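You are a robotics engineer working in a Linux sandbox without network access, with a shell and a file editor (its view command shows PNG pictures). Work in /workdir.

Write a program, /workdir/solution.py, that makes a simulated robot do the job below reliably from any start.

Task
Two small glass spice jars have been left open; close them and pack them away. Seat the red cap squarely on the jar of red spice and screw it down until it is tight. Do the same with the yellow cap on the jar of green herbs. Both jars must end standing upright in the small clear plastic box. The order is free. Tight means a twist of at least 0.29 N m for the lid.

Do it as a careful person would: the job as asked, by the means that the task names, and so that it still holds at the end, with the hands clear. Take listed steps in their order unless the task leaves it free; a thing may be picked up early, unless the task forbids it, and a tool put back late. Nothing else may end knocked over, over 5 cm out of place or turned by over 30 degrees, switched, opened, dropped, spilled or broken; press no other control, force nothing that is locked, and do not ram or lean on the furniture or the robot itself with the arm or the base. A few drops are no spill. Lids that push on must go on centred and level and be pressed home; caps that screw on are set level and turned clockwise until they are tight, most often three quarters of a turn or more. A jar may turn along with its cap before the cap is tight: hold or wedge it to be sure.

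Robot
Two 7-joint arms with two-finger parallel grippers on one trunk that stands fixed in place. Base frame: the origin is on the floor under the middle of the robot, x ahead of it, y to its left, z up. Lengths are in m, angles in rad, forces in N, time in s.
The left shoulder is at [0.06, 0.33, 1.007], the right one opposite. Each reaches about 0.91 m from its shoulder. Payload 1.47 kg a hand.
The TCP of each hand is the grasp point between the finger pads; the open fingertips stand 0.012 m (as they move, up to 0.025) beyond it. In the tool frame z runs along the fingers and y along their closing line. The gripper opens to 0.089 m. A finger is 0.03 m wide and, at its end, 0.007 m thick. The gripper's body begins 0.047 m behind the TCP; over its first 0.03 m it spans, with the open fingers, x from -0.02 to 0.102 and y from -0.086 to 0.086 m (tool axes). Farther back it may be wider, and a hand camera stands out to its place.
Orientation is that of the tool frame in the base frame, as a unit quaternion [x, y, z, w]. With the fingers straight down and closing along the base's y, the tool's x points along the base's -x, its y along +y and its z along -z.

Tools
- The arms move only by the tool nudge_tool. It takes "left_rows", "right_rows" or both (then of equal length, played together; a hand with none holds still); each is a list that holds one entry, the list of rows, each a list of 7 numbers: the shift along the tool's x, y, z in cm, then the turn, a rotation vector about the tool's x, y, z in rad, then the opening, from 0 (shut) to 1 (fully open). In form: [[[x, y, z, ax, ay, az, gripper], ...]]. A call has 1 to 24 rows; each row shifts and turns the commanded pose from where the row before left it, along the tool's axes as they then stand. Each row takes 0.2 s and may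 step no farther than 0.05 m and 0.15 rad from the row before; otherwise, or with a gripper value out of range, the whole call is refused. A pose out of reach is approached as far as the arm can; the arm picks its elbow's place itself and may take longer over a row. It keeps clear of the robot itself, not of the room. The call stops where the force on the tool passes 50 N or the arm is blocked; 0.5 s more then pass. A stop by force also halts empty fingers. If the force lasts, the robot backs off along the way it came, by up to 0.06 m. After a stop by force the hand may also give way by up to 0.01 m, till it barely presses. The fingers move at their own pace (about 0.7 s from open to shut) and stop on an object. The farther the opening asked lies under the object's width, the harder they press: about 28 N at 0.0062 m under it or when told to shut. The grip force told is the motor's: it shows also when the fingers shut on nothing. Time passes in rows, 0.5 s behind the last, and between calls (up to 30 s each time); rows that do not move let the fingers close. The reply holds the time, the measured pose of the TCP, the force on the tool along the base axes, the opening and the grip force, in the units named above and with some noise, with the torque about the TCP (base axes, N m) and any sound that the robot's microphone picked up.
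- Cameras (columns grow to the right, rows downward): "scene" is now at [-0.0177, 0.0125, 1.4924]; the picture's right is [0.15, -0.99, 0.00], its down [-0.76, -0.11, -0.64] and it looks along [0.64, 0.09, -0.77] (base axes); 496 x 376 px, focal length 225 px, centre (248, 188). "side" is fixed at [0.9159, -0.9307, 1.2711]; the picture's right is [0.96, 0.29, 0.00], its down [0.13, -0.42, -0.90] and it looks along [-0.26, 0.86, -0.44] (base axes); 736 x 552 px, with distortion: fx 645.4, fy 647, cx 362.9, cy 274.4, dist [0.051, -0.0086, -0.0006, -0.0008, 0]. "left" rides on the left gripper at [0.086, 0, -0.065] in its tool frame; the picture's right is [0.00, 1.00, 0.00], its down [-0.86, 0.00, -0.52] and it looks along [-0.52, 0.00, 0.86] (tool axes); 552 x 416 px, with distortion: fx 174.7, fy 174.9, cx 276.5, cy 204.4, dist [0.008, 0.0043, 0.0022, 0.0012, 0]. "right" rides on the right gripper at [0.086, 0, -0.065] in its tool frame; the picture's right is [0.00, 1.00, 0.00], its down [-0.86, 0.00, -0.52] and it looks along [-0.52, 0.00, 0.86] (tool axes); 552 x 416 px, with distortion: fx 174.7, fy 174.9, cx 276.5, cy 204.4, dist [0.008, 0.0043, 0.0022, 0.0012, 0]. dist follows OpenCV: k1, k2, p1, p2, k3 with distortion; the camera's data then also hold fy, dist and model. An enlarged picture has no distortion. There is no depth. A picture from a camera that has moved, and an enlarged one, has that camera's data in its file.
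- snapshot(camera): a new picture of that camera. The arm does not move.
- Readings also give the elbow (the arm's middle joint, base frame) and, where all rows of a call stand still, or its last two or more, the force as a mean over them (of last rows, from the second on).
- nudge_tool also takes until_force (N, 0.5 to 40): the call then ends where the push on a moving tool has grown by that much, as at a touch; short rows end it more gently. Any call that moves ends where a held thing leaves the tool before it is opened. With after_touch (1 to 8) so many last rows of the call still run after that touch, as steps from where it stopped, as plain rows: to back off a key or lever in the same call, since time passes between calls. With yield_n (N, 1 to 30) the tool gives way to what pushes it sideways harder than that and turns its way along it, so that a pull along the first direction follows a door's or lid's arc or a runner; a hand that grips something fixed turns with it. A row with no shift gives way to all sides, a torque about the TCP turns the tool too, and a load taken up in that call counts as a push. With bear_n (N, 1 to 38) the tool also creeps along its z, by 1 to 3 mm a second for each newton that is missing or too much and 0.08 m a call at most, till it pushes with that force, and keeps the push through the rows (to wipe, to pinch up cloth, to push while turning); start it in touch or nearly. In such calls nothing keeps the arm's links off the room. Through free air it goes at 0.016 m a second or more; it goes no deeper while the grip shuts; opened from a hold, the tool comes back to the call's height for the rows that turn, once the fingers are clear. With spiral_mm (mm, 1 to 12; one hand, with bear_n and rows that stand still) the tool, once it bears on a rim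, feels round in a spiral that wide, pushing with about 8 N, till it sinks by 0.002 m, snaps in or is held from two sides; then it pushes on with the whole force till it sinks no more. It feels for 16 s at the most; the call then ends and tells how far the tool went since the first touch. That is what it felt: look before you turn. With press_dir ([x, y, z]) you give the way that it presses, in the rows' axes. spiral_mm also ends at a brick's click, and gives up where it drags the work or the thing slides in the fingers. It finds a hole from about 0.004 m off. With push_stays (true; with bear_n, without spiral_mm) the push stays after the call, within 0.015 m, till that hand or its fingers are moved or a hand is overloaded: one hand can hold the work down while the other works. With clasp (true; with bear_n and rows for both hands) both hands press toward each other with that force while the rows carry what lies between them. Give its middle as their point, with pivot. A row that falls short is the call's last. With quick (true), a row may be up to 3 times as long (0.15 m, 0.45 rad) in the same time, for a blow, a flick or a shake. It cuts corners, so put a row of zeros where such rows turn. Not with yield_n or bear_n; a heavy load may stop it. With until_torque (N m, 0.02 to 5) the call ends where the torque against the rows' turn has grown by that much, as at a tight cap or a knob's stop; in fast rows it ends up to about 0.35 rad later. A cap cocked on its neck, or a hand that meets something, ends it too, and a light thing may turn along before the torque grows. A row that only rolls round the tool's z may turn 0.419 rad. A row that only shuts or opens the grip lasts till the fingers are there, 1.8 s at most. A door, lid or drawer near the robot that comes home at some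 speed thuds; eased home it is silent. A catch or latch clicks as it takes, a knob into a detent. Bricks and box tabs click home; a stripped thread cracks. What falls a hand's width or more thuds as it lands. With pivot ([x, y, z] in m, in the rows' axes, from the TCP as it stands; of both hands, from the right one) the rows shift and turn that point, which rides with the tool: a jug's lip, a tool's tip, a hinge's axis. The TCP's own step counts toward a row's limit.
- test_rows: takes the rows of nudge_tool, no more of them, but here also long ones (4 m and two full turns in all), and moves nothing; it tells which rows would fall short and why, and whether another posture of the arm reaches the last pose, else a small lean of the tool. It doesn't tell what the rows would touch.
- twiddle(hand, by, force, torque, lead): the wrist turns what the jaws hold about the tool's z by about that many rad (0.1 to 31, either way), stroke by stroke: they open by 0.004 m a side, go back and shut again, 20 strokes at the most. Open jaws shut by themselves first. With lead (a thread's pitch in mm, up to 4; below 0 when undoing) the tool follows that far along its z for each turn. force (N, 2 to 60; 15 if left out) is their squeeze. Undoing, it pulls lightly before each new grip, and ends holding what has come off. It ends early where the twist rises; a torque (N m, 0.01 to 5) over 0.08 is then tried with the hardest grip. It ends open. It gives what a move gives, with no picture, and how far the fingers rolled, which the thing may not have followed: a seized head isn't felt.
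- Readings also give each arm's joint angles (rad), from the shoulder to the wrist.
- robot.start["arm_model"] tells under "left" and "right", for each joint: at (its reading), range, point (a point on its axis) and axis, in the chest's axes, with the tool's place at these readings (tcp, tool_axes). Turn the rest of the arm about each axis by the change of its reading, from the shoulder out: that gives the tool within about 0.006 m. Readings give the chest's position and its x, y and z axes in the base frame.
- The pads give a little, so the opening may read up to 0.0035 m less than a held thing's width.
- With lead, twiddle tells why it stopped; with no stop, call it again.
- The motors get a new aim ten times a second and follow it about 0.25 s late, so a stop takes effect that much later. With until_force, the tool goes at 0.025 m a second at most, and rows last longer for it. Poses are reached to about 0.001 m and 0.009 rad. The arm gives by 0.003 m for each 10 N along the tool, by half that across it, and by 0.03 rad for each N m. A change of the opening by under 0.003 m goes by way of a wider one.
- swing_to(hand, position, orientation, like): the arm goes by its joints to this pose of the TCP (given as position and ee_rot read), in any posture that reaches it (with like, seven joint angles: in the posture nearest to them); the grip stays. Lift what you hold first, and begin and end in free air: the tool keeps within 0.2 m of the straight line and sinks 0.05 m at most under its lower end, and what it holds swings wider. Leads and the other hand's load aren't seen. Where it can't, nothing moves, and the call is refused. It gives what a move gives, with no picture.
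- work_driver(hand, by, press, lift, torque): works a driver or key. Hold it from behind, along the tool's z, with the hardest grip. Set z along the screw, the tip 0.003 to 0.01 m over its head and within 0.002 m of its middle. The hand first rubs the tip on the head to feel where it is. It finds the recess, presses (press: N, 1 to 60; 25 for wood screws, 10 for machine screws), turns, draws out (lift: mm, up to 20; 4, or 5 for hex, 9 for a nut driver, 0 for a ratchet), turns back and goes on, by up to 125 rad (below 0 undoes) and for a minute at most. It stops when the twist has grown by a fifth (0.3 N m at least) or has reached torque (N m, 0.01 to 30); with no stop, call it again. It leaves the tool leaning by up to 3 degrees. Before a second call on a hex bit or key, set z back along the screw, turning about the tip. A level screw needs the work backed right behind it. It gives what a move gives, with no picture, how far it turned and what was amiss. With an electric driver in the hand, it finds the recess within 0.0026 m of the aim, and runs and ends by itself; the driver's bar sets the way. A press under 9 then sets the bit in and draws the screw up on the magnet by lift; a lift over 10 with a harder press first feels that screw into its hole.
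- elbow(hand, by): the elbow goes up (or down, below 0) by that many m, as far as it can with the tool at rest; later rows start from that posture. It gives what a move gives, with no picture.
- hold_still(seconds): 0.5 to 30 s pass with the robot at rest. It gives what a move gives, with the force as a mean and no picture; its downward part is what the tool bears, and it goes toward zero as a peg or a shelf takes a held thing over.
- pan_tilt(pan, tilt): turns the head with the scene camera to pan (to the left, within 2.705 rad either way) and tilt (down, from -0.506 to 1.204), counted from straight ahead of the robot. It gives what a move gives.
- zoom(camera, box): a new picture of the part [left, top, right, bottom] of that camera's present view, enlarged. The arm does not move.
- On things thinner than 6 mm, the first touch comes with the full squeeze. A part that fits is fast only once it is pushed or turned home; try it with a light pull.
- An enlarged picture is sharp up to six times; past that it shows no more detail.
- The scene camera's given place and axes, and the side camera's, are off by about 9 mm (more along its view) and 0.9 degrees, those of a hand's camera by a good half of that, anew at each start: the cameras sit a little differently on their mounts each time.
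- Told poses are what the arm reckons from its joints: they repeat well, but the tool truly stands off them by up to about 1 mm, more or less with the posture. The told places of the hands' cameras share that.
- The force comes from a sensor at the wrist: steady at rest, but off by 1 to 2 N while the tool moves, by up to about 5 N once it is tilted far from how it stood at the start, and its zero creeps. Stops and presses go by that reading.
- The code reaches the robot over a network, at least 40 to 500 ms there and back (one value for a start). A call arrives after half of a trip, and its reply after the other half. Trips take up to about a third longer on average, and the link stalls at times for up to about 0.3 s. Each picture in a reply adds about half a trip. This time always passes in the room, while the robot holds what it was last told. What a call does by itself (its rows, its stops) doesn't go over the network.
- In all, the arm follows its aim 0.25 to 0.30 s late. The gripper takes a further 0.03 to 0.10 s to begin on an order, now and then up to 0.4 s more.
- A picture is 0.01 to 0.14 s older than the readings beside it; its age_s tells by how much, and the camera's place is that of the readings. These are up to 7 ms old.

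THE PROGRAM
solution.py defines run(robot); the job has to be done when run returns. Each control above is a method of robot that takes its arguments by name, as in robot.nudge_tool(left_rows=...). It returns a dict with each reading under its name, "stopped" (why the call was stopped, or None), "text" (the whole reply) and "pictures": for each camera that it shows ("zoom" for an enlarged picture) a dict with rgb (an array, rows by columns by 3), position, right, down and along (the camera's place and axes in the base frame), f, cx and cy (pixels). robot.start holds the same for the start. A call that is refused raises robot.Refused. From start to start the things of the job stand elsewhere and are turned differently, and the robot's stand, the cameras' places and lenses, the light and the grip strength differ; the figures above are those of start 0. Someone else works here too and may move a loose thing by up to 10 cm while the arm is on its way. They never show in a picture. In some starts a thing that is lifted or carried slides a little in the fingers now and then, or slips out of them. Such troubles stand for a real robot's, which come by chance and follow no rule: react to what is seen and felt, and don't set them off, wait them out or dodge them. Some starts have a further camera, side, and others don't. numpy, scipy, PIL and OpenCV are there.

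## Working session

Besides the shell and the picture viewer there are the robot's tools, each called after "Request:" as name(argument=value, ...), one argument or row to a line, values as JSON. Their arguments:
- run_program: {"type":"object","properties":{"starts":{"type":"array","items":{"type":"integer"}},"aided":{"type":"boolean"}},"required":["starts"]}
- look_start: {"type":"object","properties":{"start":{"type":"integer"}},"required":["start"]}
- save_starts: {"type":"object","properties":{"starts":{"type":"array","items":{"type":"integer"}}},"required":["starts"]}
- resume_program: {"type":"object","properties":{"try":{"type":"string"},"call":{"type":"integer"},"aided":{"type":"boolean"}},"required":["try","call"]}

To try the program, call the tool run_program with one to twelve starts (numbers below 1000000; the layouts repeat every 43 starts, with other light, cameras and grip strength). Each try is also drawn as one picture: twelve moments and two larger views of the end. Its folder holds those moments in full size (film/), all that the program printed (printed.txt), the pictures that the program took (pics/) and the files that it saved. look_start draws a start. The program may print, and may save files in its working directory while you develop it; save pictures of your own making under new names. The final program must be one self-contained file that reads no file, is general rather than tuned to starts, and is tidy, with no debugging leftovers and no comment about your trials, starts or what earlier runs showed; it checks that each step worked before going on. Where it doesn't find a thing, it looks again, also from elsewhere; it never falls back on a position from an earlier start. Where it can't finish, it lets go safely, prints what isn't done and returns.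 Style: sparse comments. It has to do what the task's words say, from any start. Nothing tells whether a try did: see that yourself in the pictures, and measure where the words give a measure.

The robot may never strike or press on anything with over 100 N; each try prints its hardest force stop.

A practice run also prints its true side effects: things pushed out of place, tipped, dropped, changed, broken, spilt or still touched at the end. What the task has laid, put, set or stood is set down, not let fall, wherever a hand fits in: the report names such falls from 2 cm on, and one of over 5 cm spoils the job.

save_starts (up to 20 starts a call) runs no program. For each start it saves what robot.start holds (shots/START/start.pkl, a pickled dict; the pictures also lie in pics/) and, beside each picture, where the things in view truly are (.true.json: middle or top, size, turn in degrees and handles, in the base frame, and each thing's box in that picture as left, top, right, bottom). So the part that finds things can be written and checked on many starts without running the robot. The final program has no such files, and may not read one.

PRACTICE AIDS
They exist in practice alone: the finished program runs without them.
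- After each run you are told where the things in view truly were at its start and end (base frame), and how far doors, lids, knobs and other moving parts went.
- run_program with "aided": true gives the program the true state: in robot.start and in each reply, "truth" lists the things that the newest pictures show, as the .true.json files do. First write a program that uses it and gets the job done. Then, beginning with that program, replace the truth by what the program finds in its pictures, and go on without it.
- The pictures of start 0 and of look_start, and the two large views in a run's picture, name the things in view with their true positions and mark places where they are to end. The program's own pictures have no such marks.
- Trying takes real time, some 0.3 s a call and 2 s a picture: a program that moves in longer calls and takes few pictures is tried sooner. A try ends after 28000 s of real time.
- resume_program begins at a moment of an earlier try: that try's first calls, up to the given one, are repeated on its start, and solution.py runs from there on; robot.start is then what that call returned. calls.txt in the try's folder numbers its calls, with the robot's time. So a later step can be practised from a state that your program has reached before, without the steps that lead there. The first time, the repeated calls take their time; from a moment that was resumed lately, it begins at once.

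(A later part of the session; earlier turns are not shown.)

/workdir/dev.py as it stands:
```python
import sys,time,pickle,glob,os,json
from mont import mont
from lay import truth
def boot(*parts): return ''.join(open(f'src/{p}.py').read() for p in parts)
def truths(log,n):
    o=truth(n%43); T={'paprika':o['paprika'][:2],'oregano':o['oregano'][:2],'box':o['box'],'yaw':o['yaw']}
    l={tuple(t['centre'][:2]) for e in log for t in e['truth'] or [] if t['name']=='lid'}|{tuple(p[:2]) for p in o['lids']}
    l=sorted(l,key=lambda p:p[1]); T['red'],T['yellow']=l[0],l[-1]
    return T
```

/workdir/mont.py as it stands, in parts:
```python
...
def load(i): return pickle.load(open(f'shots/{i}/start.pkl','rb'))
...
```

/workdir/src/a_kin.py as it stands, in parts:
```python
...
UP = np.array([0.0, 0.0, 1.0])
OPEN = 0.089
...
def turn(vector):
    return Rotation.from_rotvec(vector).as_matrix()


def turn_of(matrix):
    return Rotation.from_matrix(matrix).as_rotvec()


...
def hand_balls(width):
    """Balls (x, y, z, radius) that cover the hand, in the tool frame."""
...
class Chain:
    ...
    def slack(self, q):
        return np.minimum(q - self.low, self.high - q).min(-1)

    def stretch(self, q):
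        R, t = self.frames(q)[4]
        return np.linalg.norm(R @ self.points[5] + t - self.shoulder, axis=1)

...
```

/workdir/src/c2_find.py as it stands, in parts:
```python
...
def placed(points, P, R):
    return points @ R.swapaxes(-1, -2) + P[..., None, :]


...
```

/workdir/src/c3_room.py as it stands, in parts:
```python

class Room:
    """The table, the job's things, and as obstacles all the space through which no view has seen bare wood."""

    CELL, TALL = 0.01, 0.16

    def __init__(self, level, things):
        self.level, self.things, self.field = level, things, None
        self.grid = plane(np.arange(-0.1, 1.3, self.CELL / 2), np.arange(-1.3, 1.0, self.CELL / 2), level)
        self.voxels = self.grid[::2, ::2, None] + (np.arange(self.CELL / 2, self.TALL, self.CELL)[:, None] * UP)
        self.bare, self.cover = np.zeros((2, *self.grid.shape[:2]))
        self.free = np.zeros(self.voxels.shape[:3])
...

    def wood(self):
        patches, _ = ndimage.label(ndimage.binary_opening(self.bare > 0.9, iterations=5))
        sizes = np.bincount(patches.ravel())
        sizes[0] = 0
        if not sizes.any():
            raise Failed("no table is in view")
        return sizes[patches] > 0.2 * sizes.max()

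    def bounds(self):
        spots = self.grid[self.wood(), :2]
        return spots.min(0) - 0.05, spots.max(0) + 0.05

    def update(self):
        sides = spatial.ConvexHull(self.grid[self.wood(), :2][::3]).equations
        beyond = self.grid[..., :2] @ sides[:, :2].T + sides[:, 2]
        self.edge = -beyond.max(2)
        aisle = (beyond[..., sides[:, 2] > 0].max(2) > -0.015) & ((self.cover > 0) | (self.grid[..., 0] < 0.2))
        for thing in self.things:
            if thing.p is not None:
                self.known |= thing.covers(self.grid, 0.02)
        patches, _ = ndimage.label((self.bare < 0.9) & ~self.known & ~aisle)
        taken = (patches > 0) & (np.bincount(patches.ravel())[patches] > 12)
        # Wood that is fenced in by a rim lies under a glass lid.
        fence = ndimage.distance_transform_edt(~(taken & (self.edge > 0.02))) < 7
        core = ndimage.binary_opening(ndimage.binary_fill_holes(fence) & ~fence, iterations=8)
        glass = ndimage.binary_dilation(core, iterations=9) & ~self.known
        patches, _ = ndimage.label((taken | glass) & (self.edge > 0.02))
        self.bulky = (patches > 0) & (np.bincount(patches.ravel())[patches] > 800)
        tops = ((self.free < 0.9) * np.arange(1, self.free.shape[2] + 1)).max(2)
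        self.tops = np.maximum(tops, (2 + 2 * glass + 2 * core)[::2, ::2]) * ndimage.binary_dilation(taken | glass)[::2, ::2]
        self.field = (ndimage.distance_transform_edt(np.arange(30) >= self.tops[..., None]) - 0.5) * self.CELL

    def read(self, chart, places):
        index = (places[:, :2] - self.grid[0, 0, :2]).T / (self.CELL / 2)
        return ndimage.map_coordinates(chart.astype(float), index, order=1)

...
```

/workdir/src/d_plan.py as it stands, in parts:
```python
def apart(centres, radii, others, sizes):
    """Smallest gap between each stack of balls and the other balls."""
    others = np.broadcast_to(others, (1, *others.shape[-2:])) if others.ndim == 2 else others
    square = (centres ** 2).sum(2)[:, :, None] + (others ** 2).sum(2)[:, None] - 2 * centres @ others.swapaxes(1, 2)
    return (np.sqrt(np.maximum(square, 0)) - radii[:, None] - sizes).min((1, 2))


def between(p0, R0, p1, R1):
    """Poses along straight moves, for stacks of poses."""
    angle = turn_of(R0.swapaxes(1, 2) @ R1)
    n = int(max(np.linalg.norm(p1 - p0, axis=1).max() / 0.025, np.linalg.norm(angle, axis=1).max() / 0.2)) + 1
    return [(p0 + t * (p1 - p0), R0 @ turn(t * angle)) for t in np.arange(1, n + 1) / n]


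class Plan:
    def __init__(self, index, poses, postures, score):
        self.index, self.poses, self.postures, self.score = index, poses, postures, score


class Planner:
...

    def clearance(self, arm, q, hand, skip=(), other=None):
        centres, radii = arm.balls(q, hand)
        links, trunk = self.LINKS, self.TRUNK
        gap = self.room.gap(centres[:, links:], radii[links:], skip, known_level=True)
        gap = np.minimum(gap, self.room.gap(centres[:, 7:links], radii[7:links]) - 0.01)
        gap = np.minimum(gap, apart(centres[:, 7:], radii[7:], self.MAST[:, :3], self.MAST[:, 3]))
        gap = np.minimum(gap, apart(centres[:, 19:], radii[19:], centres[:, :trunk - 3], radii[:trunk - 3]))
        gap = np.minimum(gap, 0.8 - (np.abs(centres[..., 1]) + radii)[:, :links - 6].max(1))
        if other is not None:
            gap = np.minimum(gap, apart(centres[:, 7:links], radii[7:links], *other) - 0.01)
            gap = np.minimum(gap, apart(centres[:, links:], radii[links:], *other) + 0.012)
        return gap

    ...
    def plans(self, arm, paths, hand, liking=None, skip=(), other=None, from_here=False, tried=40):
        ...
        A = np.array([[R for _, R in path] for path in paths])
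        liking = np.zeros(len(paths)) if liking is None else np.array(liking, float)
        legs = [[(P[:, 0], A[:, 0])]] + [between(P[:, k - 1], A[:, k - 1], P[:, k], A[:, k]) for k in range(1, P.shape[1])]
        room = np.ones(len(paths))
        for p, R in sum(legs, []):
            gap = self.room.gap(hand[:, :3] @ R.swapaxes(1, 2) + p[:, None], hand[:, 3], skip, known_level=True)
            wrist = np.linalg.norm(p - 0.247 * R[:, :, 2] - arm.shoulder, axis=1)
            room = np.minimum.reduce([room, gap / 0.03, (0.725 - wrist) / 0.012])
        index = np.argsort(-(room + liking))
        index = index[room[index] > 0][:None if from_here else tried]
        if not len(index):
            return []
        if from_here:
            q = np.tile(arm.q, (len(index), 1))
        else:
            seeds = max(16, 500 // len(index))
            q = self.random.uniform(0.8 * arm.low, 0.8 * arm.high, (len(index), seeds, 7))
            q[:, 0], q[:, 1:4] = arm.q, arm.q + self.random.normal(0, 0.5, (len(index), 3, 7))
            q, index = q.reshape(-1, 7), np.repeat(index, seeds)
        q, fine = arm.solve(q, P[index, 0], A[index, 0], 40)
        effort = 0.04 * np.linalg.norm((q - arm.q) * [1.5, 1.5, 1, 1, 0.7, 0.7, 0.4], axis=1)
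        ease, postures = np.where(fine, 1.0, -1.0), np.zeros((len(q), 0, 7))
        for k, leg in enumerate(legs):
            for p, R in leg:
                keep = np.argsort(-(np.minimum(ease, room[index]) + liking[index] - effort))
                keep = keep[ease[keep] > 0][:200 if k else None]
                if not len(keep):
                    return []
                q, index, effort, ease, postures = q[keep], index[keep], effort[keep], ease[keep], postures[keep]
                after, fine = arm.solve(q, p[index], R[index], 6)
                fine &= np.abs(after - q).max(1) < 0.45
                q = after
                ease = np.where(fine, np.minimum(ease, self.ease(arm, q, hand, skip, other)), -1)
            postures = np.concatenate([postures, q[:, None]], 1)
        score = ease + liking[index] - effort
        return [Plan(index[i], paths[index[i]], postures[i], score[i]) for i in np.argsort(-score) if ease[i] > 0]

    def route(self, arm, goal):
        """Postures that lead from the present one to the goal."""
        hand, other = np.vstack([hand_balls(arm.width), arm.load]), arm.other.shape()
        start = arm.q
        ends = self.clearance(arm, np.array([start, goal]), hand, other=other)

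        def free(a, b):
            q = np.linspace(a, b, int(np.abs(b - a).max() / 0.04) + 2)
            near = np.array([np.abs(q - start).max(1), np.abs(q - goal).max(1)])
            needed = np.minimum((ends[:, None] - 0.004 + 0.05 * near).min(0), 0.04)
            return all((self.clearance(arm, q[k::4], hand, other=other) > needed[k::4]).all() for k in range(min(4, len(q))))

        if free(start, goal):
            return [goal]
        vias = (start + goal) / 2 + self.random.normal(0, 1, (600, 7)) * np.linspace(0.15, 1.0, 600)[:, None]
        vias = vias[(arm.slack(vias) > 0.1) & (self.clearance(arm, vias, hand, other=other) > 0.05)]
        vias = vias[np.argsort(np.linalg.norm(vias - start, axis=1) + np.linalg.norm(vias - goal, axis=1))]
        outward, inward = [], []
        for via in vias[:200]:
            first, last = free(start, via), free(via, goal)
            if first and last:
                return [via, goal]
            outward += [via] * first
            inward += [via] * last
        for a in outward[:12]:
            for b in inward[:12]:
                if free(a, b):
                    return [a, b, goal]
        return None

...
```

View /workdir/v/a.png

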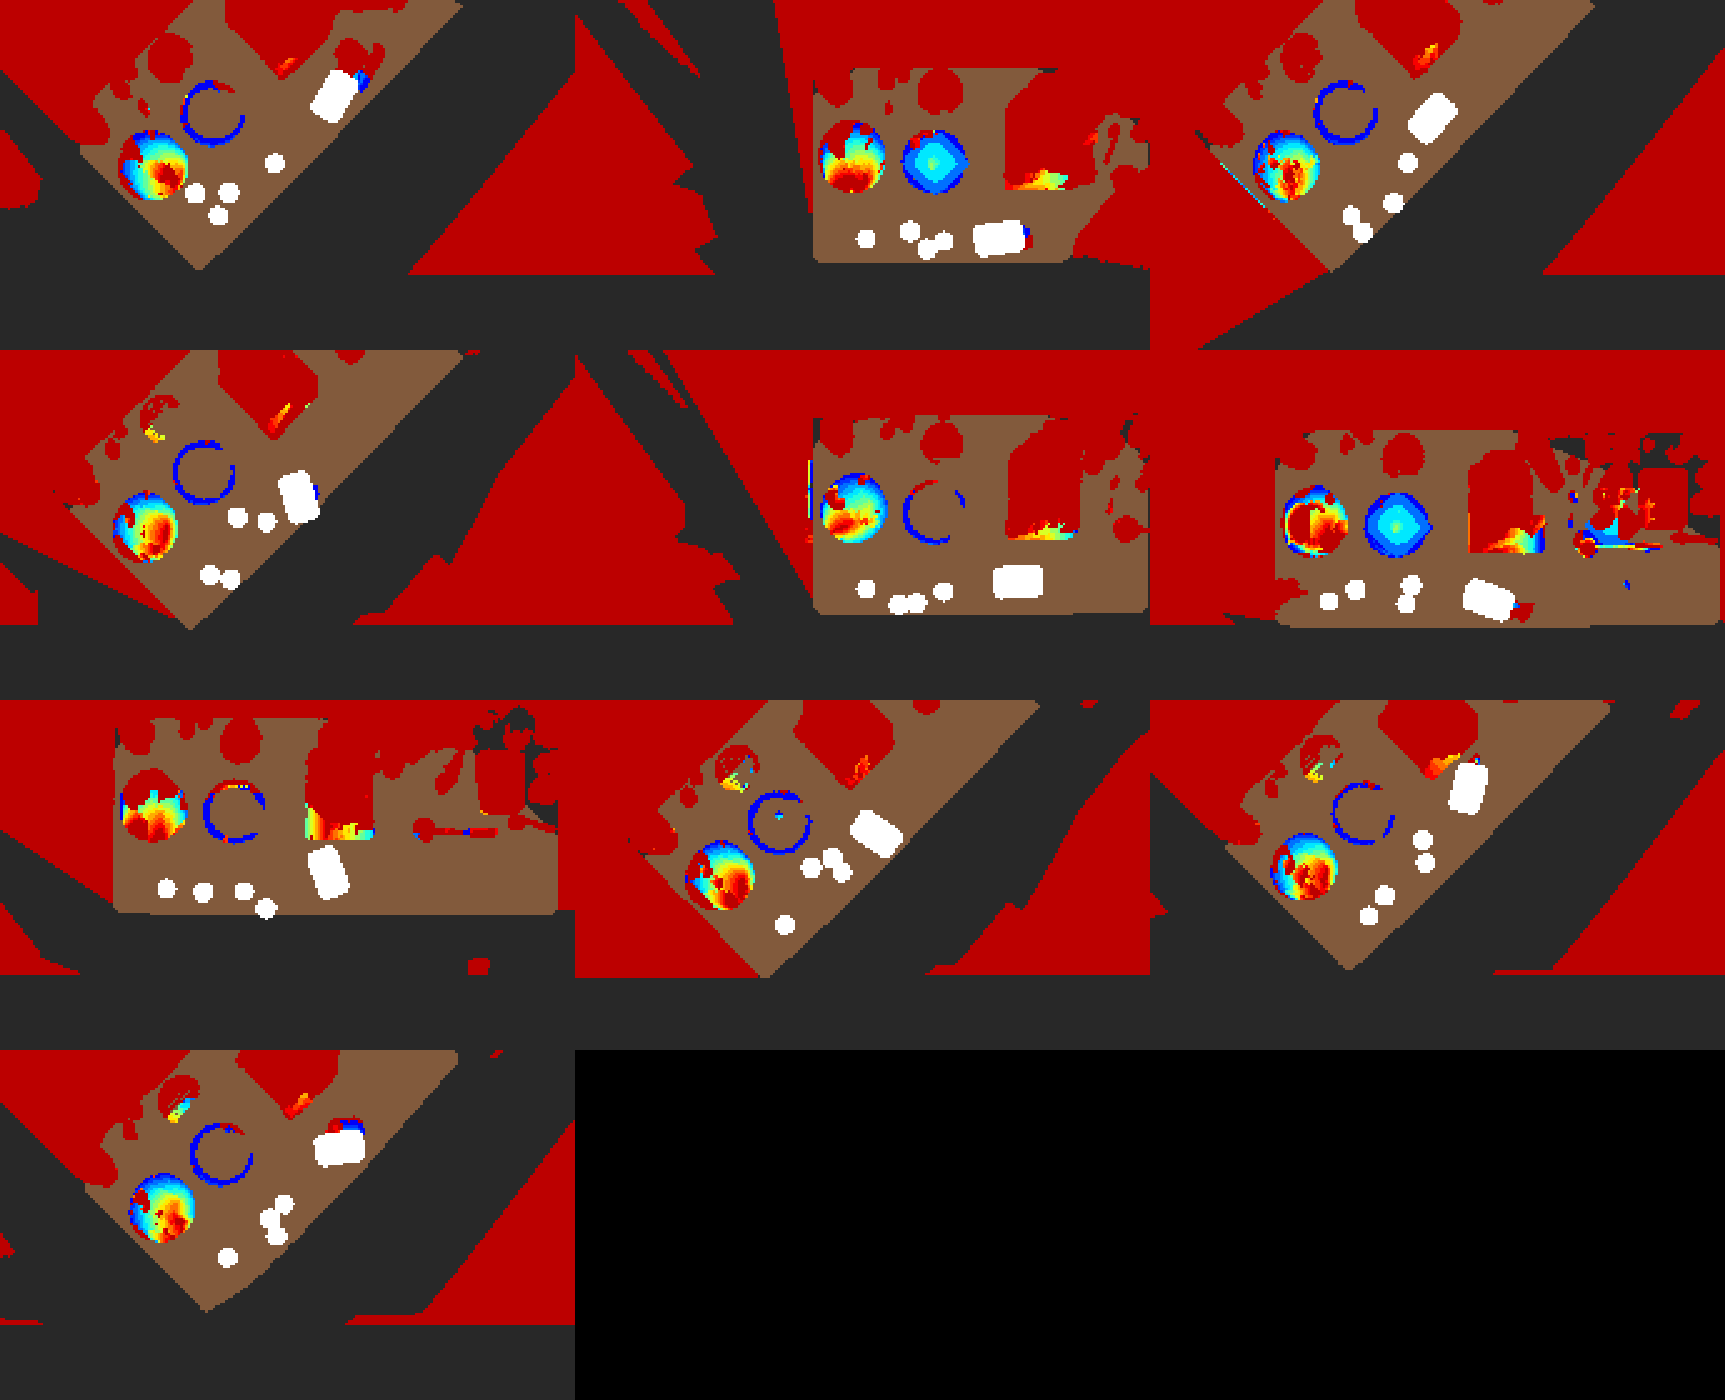

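```bash
cd /workdir && python3 - <<'EOF'
s=open('src/c3_room.py').read()
old=s[s.index('        patches, _ = ndimage.label((self.bare < 0.9) & ~self.known'):s.index('    def read(self, chart')]
s=s.replace(old,'''        taken = sum(patches((self.bare < 0.9) & ~self.known & ~aisle, 12), np.zeros_like(aisle))
        glass = self.under_glass(taken & (self.edge > 0.02))
        taken |= glass > 0
        self.bulky = sum(patches(taken & (self.edge > 0.02), 800), np.zeros_like(aisle))
        tops = ((self.free < 0.9) * np.arange(1, self.free.shape[2] + 1)).max(2)
        self.tops = np.maximum(tops, 2 + glass[::2, ::2] / self.CELL) * ndimage.binary_dilation(taken)[::2, ::2]
        self.field = (ndimage.distance_transform_edt(np.arange(30) >= self.tops[..., None]) - 0.5) * self.CELL

    def under_glass(self, taken):
        """Wood within a thin round rim lies under a glass lid: the height to allow for it."""
        height = np.zeros(taken.shape)
        for patch in patches(taken, 150):
            spots = self.grid[patch, :2]
            middle, radius = cv2.minEnclosingCircle(spots.astype(np.float32))
            if 0.07 < radius < 0.17 and np.median(np.linalg.norm(spots - middle, axis=1)) > 0.82 * radius:
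                height = np.maximum(height, 0.4 * (radius - np.linalg.norm(self.grid[..., :2] - middle, axis=2)))
        return height

''')
old=s[s.index('    def wood(self):'):s.index('    def bounds')]
s=s.replace(old,'''    def wood(self):
        pieces = patches(ndimage.binary_opening(self.bare > 0.9, iterations=5), 400)
        if not pieces:
            raise Failed("no table is in view")
        largest = max(piece.sum() for piece in pieces)
        return np.any([piece for piece in pieces if piece.sum() > 0.2 * largest], 0)

''')
s=s.replace('''

class Room:''','''

def patches(mask, least):
    labels, _ = ndimage.label(mask)
    return [labels == k for k, size in enumerate(np.bincount(labels.ravel())) if k and size > least]


class Room:''',1)
open('src/c3_room.py','w').write(s)

s=open('src/d_plan.py').read()
old=s[s.index('    def clearance('):s.index('        index = np.argsort(-(room + liking))')]
s=s.replace(old,'''    def clearance(self, arm, q, hand, other, skip=(), skimming=False):
        centres, radii = arm.balls(q, hand)
        links, trunk = self.LINKS, self.TRUNK
        return np.minimum.reduce([
            self.room.gap(centres[:, links:], radii[links:], skip, skimming),
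            self.room.gap(centres[:, 7:links], radii[7:links], skip) - 0.01,
            apart(centres[:, 7:], radii[7:], self.MAST[:, :3], self.MAST[:, 3]),
            apart(centres[:, 19:], radii[19:], centres[:, :trunk - 3], radii[:trunk - 3]),
            0.8 - (np.abs(centres[..., 1]) + radii)[:, :links - 6].max(1),
            apart(centres[:, 7:links], radii[7:links], *other) - 0.01,
            apart(centres[:, links:], radii[links:], *other) + 0.012])

    def ease(self, arm, q, hand, other, skip):
        """From 0 (just possible) to 1 (ample room all round)."""
        return np.minimum.reduce([self.clearance(arm, q, hand, other, skip, True) / 0.03, (arm.slack(q) - 0.06) / 0.4,
                                  (0.6485 - arm.stretch(q)) / 0.012, np.ones(len(q))])

    def plans(self, arm, paths, hands, liking=None, other=None, from_here=False, tried=40):
        """Ways along the paths (lists of poses joined by straight moves), the best first.

        hands gives, for the move to each pose, the hand's balls and the things that it may touch.
        """
        P = np.array([[p for p, _ in path] for path in paths])
        A = np.array([[R for _, R in path] for path in paths])
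        liking = np.zeros(len(paths)) if liking is None else np.array(liking, float)
        other = other or arm.other.shape()
        legs = [[(P[:, 0], A[:, 0])]] + [between(P[:, k - 1], A[:, k - 1], P[:, k], A[:, k]) for k in range(1, P.shape[1])]
        wrist = np.linalg.norm(P - 0.247 * A[..., 2] - arm.shoulder, axis=2)
        room = np.minimum((0.725 - wrist.max(1)) / 0.012, 1)
        for leg, (hand, skip) in zip(legs, hands):
            for p, R in leg:
                alive = room > 0
                if alive.any():
                    centres = placed(hand[:, :3], p[alive], R[alive])
                    gap = np.minimum(self.room.gap(centres, hand[:, 3], skip, True), apart(centres, hand[:, 3], *other) + 0.012)
                    room[alive] = np.minimum(room[alive], gap / 0.03)
''')
s=s.replace("        for k, leg in enumerate(legs):\n","        for k, (leg, (hand, skip)) in enumerate(zip(legs, hands)):\n")
s=s.replace("self.ease(arm, q, hand, skip, other)), -1)","self.ease(arm, q, hand, other, skip)), -1)")
s=s.replace("other=other)","other)")
s=s.replace("def __init__(self, index, poses, postures, score):\n        self.index, self.poses, self.postures, self.score = index, poses, postures, score","def __init__(self, index, poses, postures, ease, score):\n        self.index, self.poses, self.postures, self.ease, self.score = index, poses, postures, ease, score")
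s=s.replace("postures[i], score[i])","postures[i], ease[i], score[i])")
s=s.replace("hand, other = np.vstack([hand_balls(arm.width), arm.load]), arm.other.shape()","hand, other = arm.hand(), arm.other.shape()")
open('src/d_plan.py','w').write(s)
EOF
cat > src/b_arm.py <<'EOF'


class Failed(Exception):
    """A step did not work out."""


class Link:
    """Calls the robot and keeps its newest readings."""

    def __init__(self, robot):
        self.robot, self.last = robot, dict(robot.start)

    def call(self, name, **arguments):
        try:
            reply = getattr(self.robot, name)(**arguments)
        except self.robot.Refused as why:
            raise Failed(f"{name} was refused: {why}")
        self.last.update(reply)
        return reply


class Load:
    """A thing in a hand, with its pose in the tool frame."""

    def __init__(self, thing, tool, pose):
        (p, R), (q, Q) = tool, pose
        self.thing, self.p, self.R = thing, (q - p) @ R, R.T @ Q

    def pose(self, p, R):
        return p + R @ self.p, R @ self.R

    def tool(self, foot, axes):
        """The tool's pose that brings the thing to this one."""
        R = axes @ self.R.T
        return foot - R @ self.p, R

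    def balls(self):
        balls = self.thing.balls()
        return np.column_stack([balls[:, :3] @ self.R.T + self.p, balls[:, 3]])


class Arm(Chain):
    def __init__(self, link, side):
        super().__init__(link.robot.start, side)
        self.link, self.side = link, side
        self.opening = self.width
        self.mount, self.cast = np.zeros(6), None
        self.load = self.other = None

    def reading(self, name):
        return np.array(self.link.last[f"{self.side}_{name}"], float)

    p = property(lambda self: self.reading("position"))
    R = property(lambda self: Rotation.from_quat(self.reading("ee_rot")).as_matrix())
    q = property(lambda self: self.reading("joint angles"))
    width = property(lambda self: float(self.reading("gripper_width")))
    here = property(lambda self: (self.p, self.R))

    def hand(self):
        return np.vstack([hand_balls(self.width)] + ([self.load.balls()] if self.load else []))

    def shape(self, q=None, hand=None):
        centres, radii = self.balls(self.q if q is None else q, self.hand() if hand is None else hand)
        return centres[0], radii

    def follow(self, poses, **options):
        """Run one row for each pose; tell why they were stopped, if so."""
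        rows = [[*(100 * (q - p) @ R).tolist(), *turn_of(R.T @ Q).tolist(), min(self.opening / OPEN, 1.0)]
                for (p, R), (q, Q) in zip([self.here] + poses, poses)]
        size = int(np.ceil(len(rows) / np.ceil(len(rows) / 24)))
        for k in range(0, len(rows), size):
            stopped = self.link.call("nudge_tool", **{f"{self.side}_rows": [rows[k:k + size]]}, **options)["stopped"]
            if stopped:
                return stopped
        return None

    def towards(self, p, R=None, step=0.02, **options):
        start, axes = self.here
        angle = np.zeros(3) if R is None else turn_of(axes.T @ R)
        n = int(max(np.linalg.norm(p - start) / step, np.linalg.norm(angle) / 0.12)) + 1
        return self.follow([(start + t * (p - start), axes @ turn(t * angle)) for t in np.arange(1, n + 1) / n], **options)

    def move(self, p, R=None, step=0.02, **options):
        stopped = self.towards(p, R, step, **options)
        if stopped or np.linalg.norm(self.p - p) > 0.006:
            raise Failed(f"the {self.side} hand did not get there: {stopped or 'out of reach'}")

    def lower(self, depth, force=3.0):
        """Go down until something is touched; tell whether it was."""
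        start = self.p
        return bool(self.towards(start - depth * UP, step=0.002, until_force=force))

    def grip(self, opening):
        self.opening = opening
        self.follow([self.here])

    def swing(self, q):
        p, R = self.pose(q)
        reply = self.link.call("swing_to", hand=self.side, position=p[0].tolist(),
                               orientation=Rotation.from_matrix(R[0]).as_quat().tolist(), like=q.tolist())
        if reply["stopped"] or np.abs(self.q - q).max() > 0.3:
            raise Failed(f"the {self.side} arm did not get there: {reply['stopped'] or 'other posture'}")

    def twist(self):
        """The clockwise torque that the hand exerts about the vertical, at rest."""
        self.link.call("hold_still", seconds=0.5)
        return self.reading("ft_torque")[2]
EOF
python3 t11.py | cut -c1-60 | head -3; sed -n 1,60p runs/006_start6/printed.txt | cut -c1-330
```

```text
0  red [-1.9  2.5][0.77, 0.77, 0.77, 0.77] yellow [1.1 2.1][
1  red [1.3 1.3][0.24, 0.59, 0.59, 0.59] yellow [0.2 1.1][0.
12  red [ 1.1 -1.5][0.79, 0.79, 0.79, 0.79] yellow [ 0.7 -0.
 left 1.9 [0.3763 0.4007 1.0502] F [-0.4, -0.1, -0.1] T [0.03, -0.05, 0.0] w 0.0888 0.1 q [ 0.984 -0.902 -0.787  2.248 -0.588  1.611 -2.744] None []
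    pred err [-0.0056  0.001   0.0008  0.002   0.0028 -0.005  -0.0045] pos [ 0.2 -0.1 -0.3]
 right 7.1 [0.3961 0.156  0.9796] F [0.0, -0.2, -0.3] T [0.04, 0.01, -0.01] w 0.0599 0.1 q [ 1.588  0.553 -0.848  1.443  0.415  1.337  0.456] None []
    pred err [-0.006   0.0044  0.0057 -0.0065 -0.0016  0.0055  0.0024] pos [ 0.1  0.  -0.4]
 right 10.2 [0.3966 0.156  0.9496] F [0.1, 0.0, 0.6] T [0.0, 0.01, 0.01] w 0.0599 0.1 q [ 1.751  0.7   -1.107  1.501  0.634  1.33   1.897] None []
    pred err [ 0.0008 -0.0032  0.0019  0.0039 -0.0034 -0.0072 -0.0004] pos [ 0.6  0.  -0.4]
 right 11.8 [0.3964 0.1555 0.8002] F [0.1, -0.3, 0.0] T [0.03, 0.01, 0.0] w 0.0599 0.0 q [ 1.709  0.88  -0.96   1.66   0.812  1.049  1.794] None []
    pred err [ 0.0024  0.0051 -0.0062 -0.0019  0.0019  0.0061 -0.0045] pos [ 0.4 -0.5  0.2]
touch table right 14.4 [0.3962 0.1559 0.7812] F [0.3, -0.2, 0.8] T [0.01, 0.09, -0.01] w 0.0599 0.1 q [ 1.691  0.906 -0.929  1.66   0.833  1.016  1.784] stopped in row 9 (right hand): the force on the tool changed by as much as was asked; the commanded pose now lies on the row's line, as far along as the tool got ["stopped in ro
    pred err [ 0.0106 -0.0363 -0.0231 -0.0011 -0.0328  0.0305  0.0139] pos [ 0.2 -0.1 21.2]
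 right 15.4 [0.3961 0.1562 0.7845] F [0.4, -0.2, -0.2] T [0.02, 0.06, -0.01] w 0.0599 0.0 q [ 1.695  0.899 -0.932  1.663  0.829  1.018  1.785] None []
    pred err [ 0.0013 -0.0009  0.0005  0.0011 -0.0009 -0.0025  0.0006] pos [-0.1  0.3  0.3]
 right 16.3 [0.3962 0.1562 0.7843] F [0.2, -0.1, -0.2] T [0.01, 0.04, -0.01] w 0.0599 0.1 q [ 1.695  0.899 -0.932  1.662  0.829  1.018  1.785] None []
    pred err [-0.0002  0.0017  0.0007 -0.0022 -0.0002 -0.0001  0.0003] pos [ 0.2  0.2 -0.7]
grip right 17.6 [0.3962 0.1561 0.7845] F [0.0, -0.5, 0.3] T [0.03, 0.01, -0.01] w 0.0389 15.7 q [ 1.695  0.899 -0.932  1.662  0.827  1.019  1.785] None []
 right 19.3 [0.3965 0.155  0.96  ] F [0.3, -0.2, -0.4] T [0.03, 0.04, -0.01] w 0.0389 15.9 q [ 1.745  0.684 -1.103  1.485  0.614  1.349  1.906] None []
    pred err [-0.0036 -0.0072  0.0084  0.0039 -0.0092 -0.0049  0.0031] pos [ 0.5 -1.   0. ]
{'name': 'lid', 'centre': [0.397, 0.155, 0.945], 'size': [0.039, 0.039, 0.018], 'yaw': -45.0, 'tilt': 0, 'foot_top_z': [0.936, 0.954]}
 right 21.8 [0.3952 0.005  0.9595] F [0.2, 0.1, -0.4] T [-0.02, 0.04, 0.0] w 0.0383 19.4 q [ 2.225  0.354 -1.569  2.025  0.391  1.143  1.796] None []
    pred err [ 0.0083  0.0186 -0.0135  0.0031  0.0217  0.0042 -0.0122] pos [-1.3 -0.  -0.5]
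q [ 1.4388 -1.4011 -2.0102  2.6241  0.1243  0.4021 -2.0996]
swing left 24.1 [0.4369 0.2064 0.9603] F [-0.8, -0.4, 0.4] T [0.04, 0.01, 0.13] w 0.0888 0.1 q [ 1.243 -1.276 -1.532  2.731  0.264  0.49  -1.782] None []
[[ 1.2402 -1.273  -1.5295  2.7347  0.2709  0.4855 -1.7905]]
 left 25.8 [0.4373 0.2073 0.811 ] F [-0.6, -0.5, 0.3] T [0.04, 0.02, 0.11] w 0.0888 0.0 q [ 1.438 -1.4   -2.009  2.62   0.12   0.408 -2.094] None []
    pred err [-0.0057 -0.0055 -0.0006 -0.0002 -0.0173 -0.0012  0.009 ] pos [0.5544 0.5134 0.2635]
 left 28.0 [0.4575 0.1297 0.8109] F [-0.7, -0.4, 0.4] T [0.04, 0.02, 0.12] w 0.0888 0.1 q [ 1.688 -1.532 -1.986  2.604  0.127  0.143 -2.066] None []
    pred err [-0.0014 -0.0007 -0.0011  0.0016 -0.0147 -0.0013  0.0127] pos [0.0489 0.1875 0.1635]
grip left 29.5 [0.4573 0.1296 0.811 ] F [-0.7, -0.5, 0.4] T [0.05, 0.03, 0.12] w 0.0413 20.5 q [ 1.688 -1.532 -1.986  2.606  0.127  0.141 -2.066] None []
 right 31.3 [0.4612 0.12   0.9304] F [0.2, -0.3, -0.1] T [0.04, 0.01, 0.0] w 0.0383 19.2 q [ 1.562  0.723 -1.023  1.471  0.625  1.297  1.789] None []
    pred err [-0.0136 -0.0137  0.0256 -0.0018 -0.0226 -0.0097  0.0092] pos [1.2 0.  0.4]
 right 32.5 [0.4595 0.1198 0.8949] F [0.3, -0.5, -0.5] T [0.07, 0.04, -0.01] w 0.0383 20.1 q [ 1.571  0.766 -1.014  1.525  0.679  1.234  1.766] None []
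    pred err [ 0.0078  0.0102 -0.0162 -0.003   0.0192  0.0106 -0.0031] pos [-0.5 -0.2 -0.1]
-1.5 every row is in reach
-1.2 every row is in reach
-0.9 every row is in reach
-0.6 every row is in reach
0.6 every row is in reach
0.9 every row is in reach
1.2 every row is in reach
1.5 every row is in reach
touch right 37.8 [0.46   0.1199 0.8727] F [0.6, 0.1, 0.4] T [0.01, -0.06, 0.0] w 0.0383 19.7 q [ 1.562  0.787 -0.99   1.552  0.696  1.187  1.754] stopped in row 14 (right hand): the force on the tool changed by as much as was asked; the commanded pose now lies on the row's line, as far along as the tool got ["stopped in row 14 (
    pred err [ 0.0021 -0.0203 -0.0083 -0.0097 -0.0215  0.0179  0.0101] pos [ 0.  -0.1 12.7]
{'name': 'lid', 'centre': [0.46, 0.119, 0.858], 'size': [0.039, 0.039, 0.018], 'yaw': -49.0, 'tilt': 0, 'foot_top_z': [0.848, 0.867]}
```

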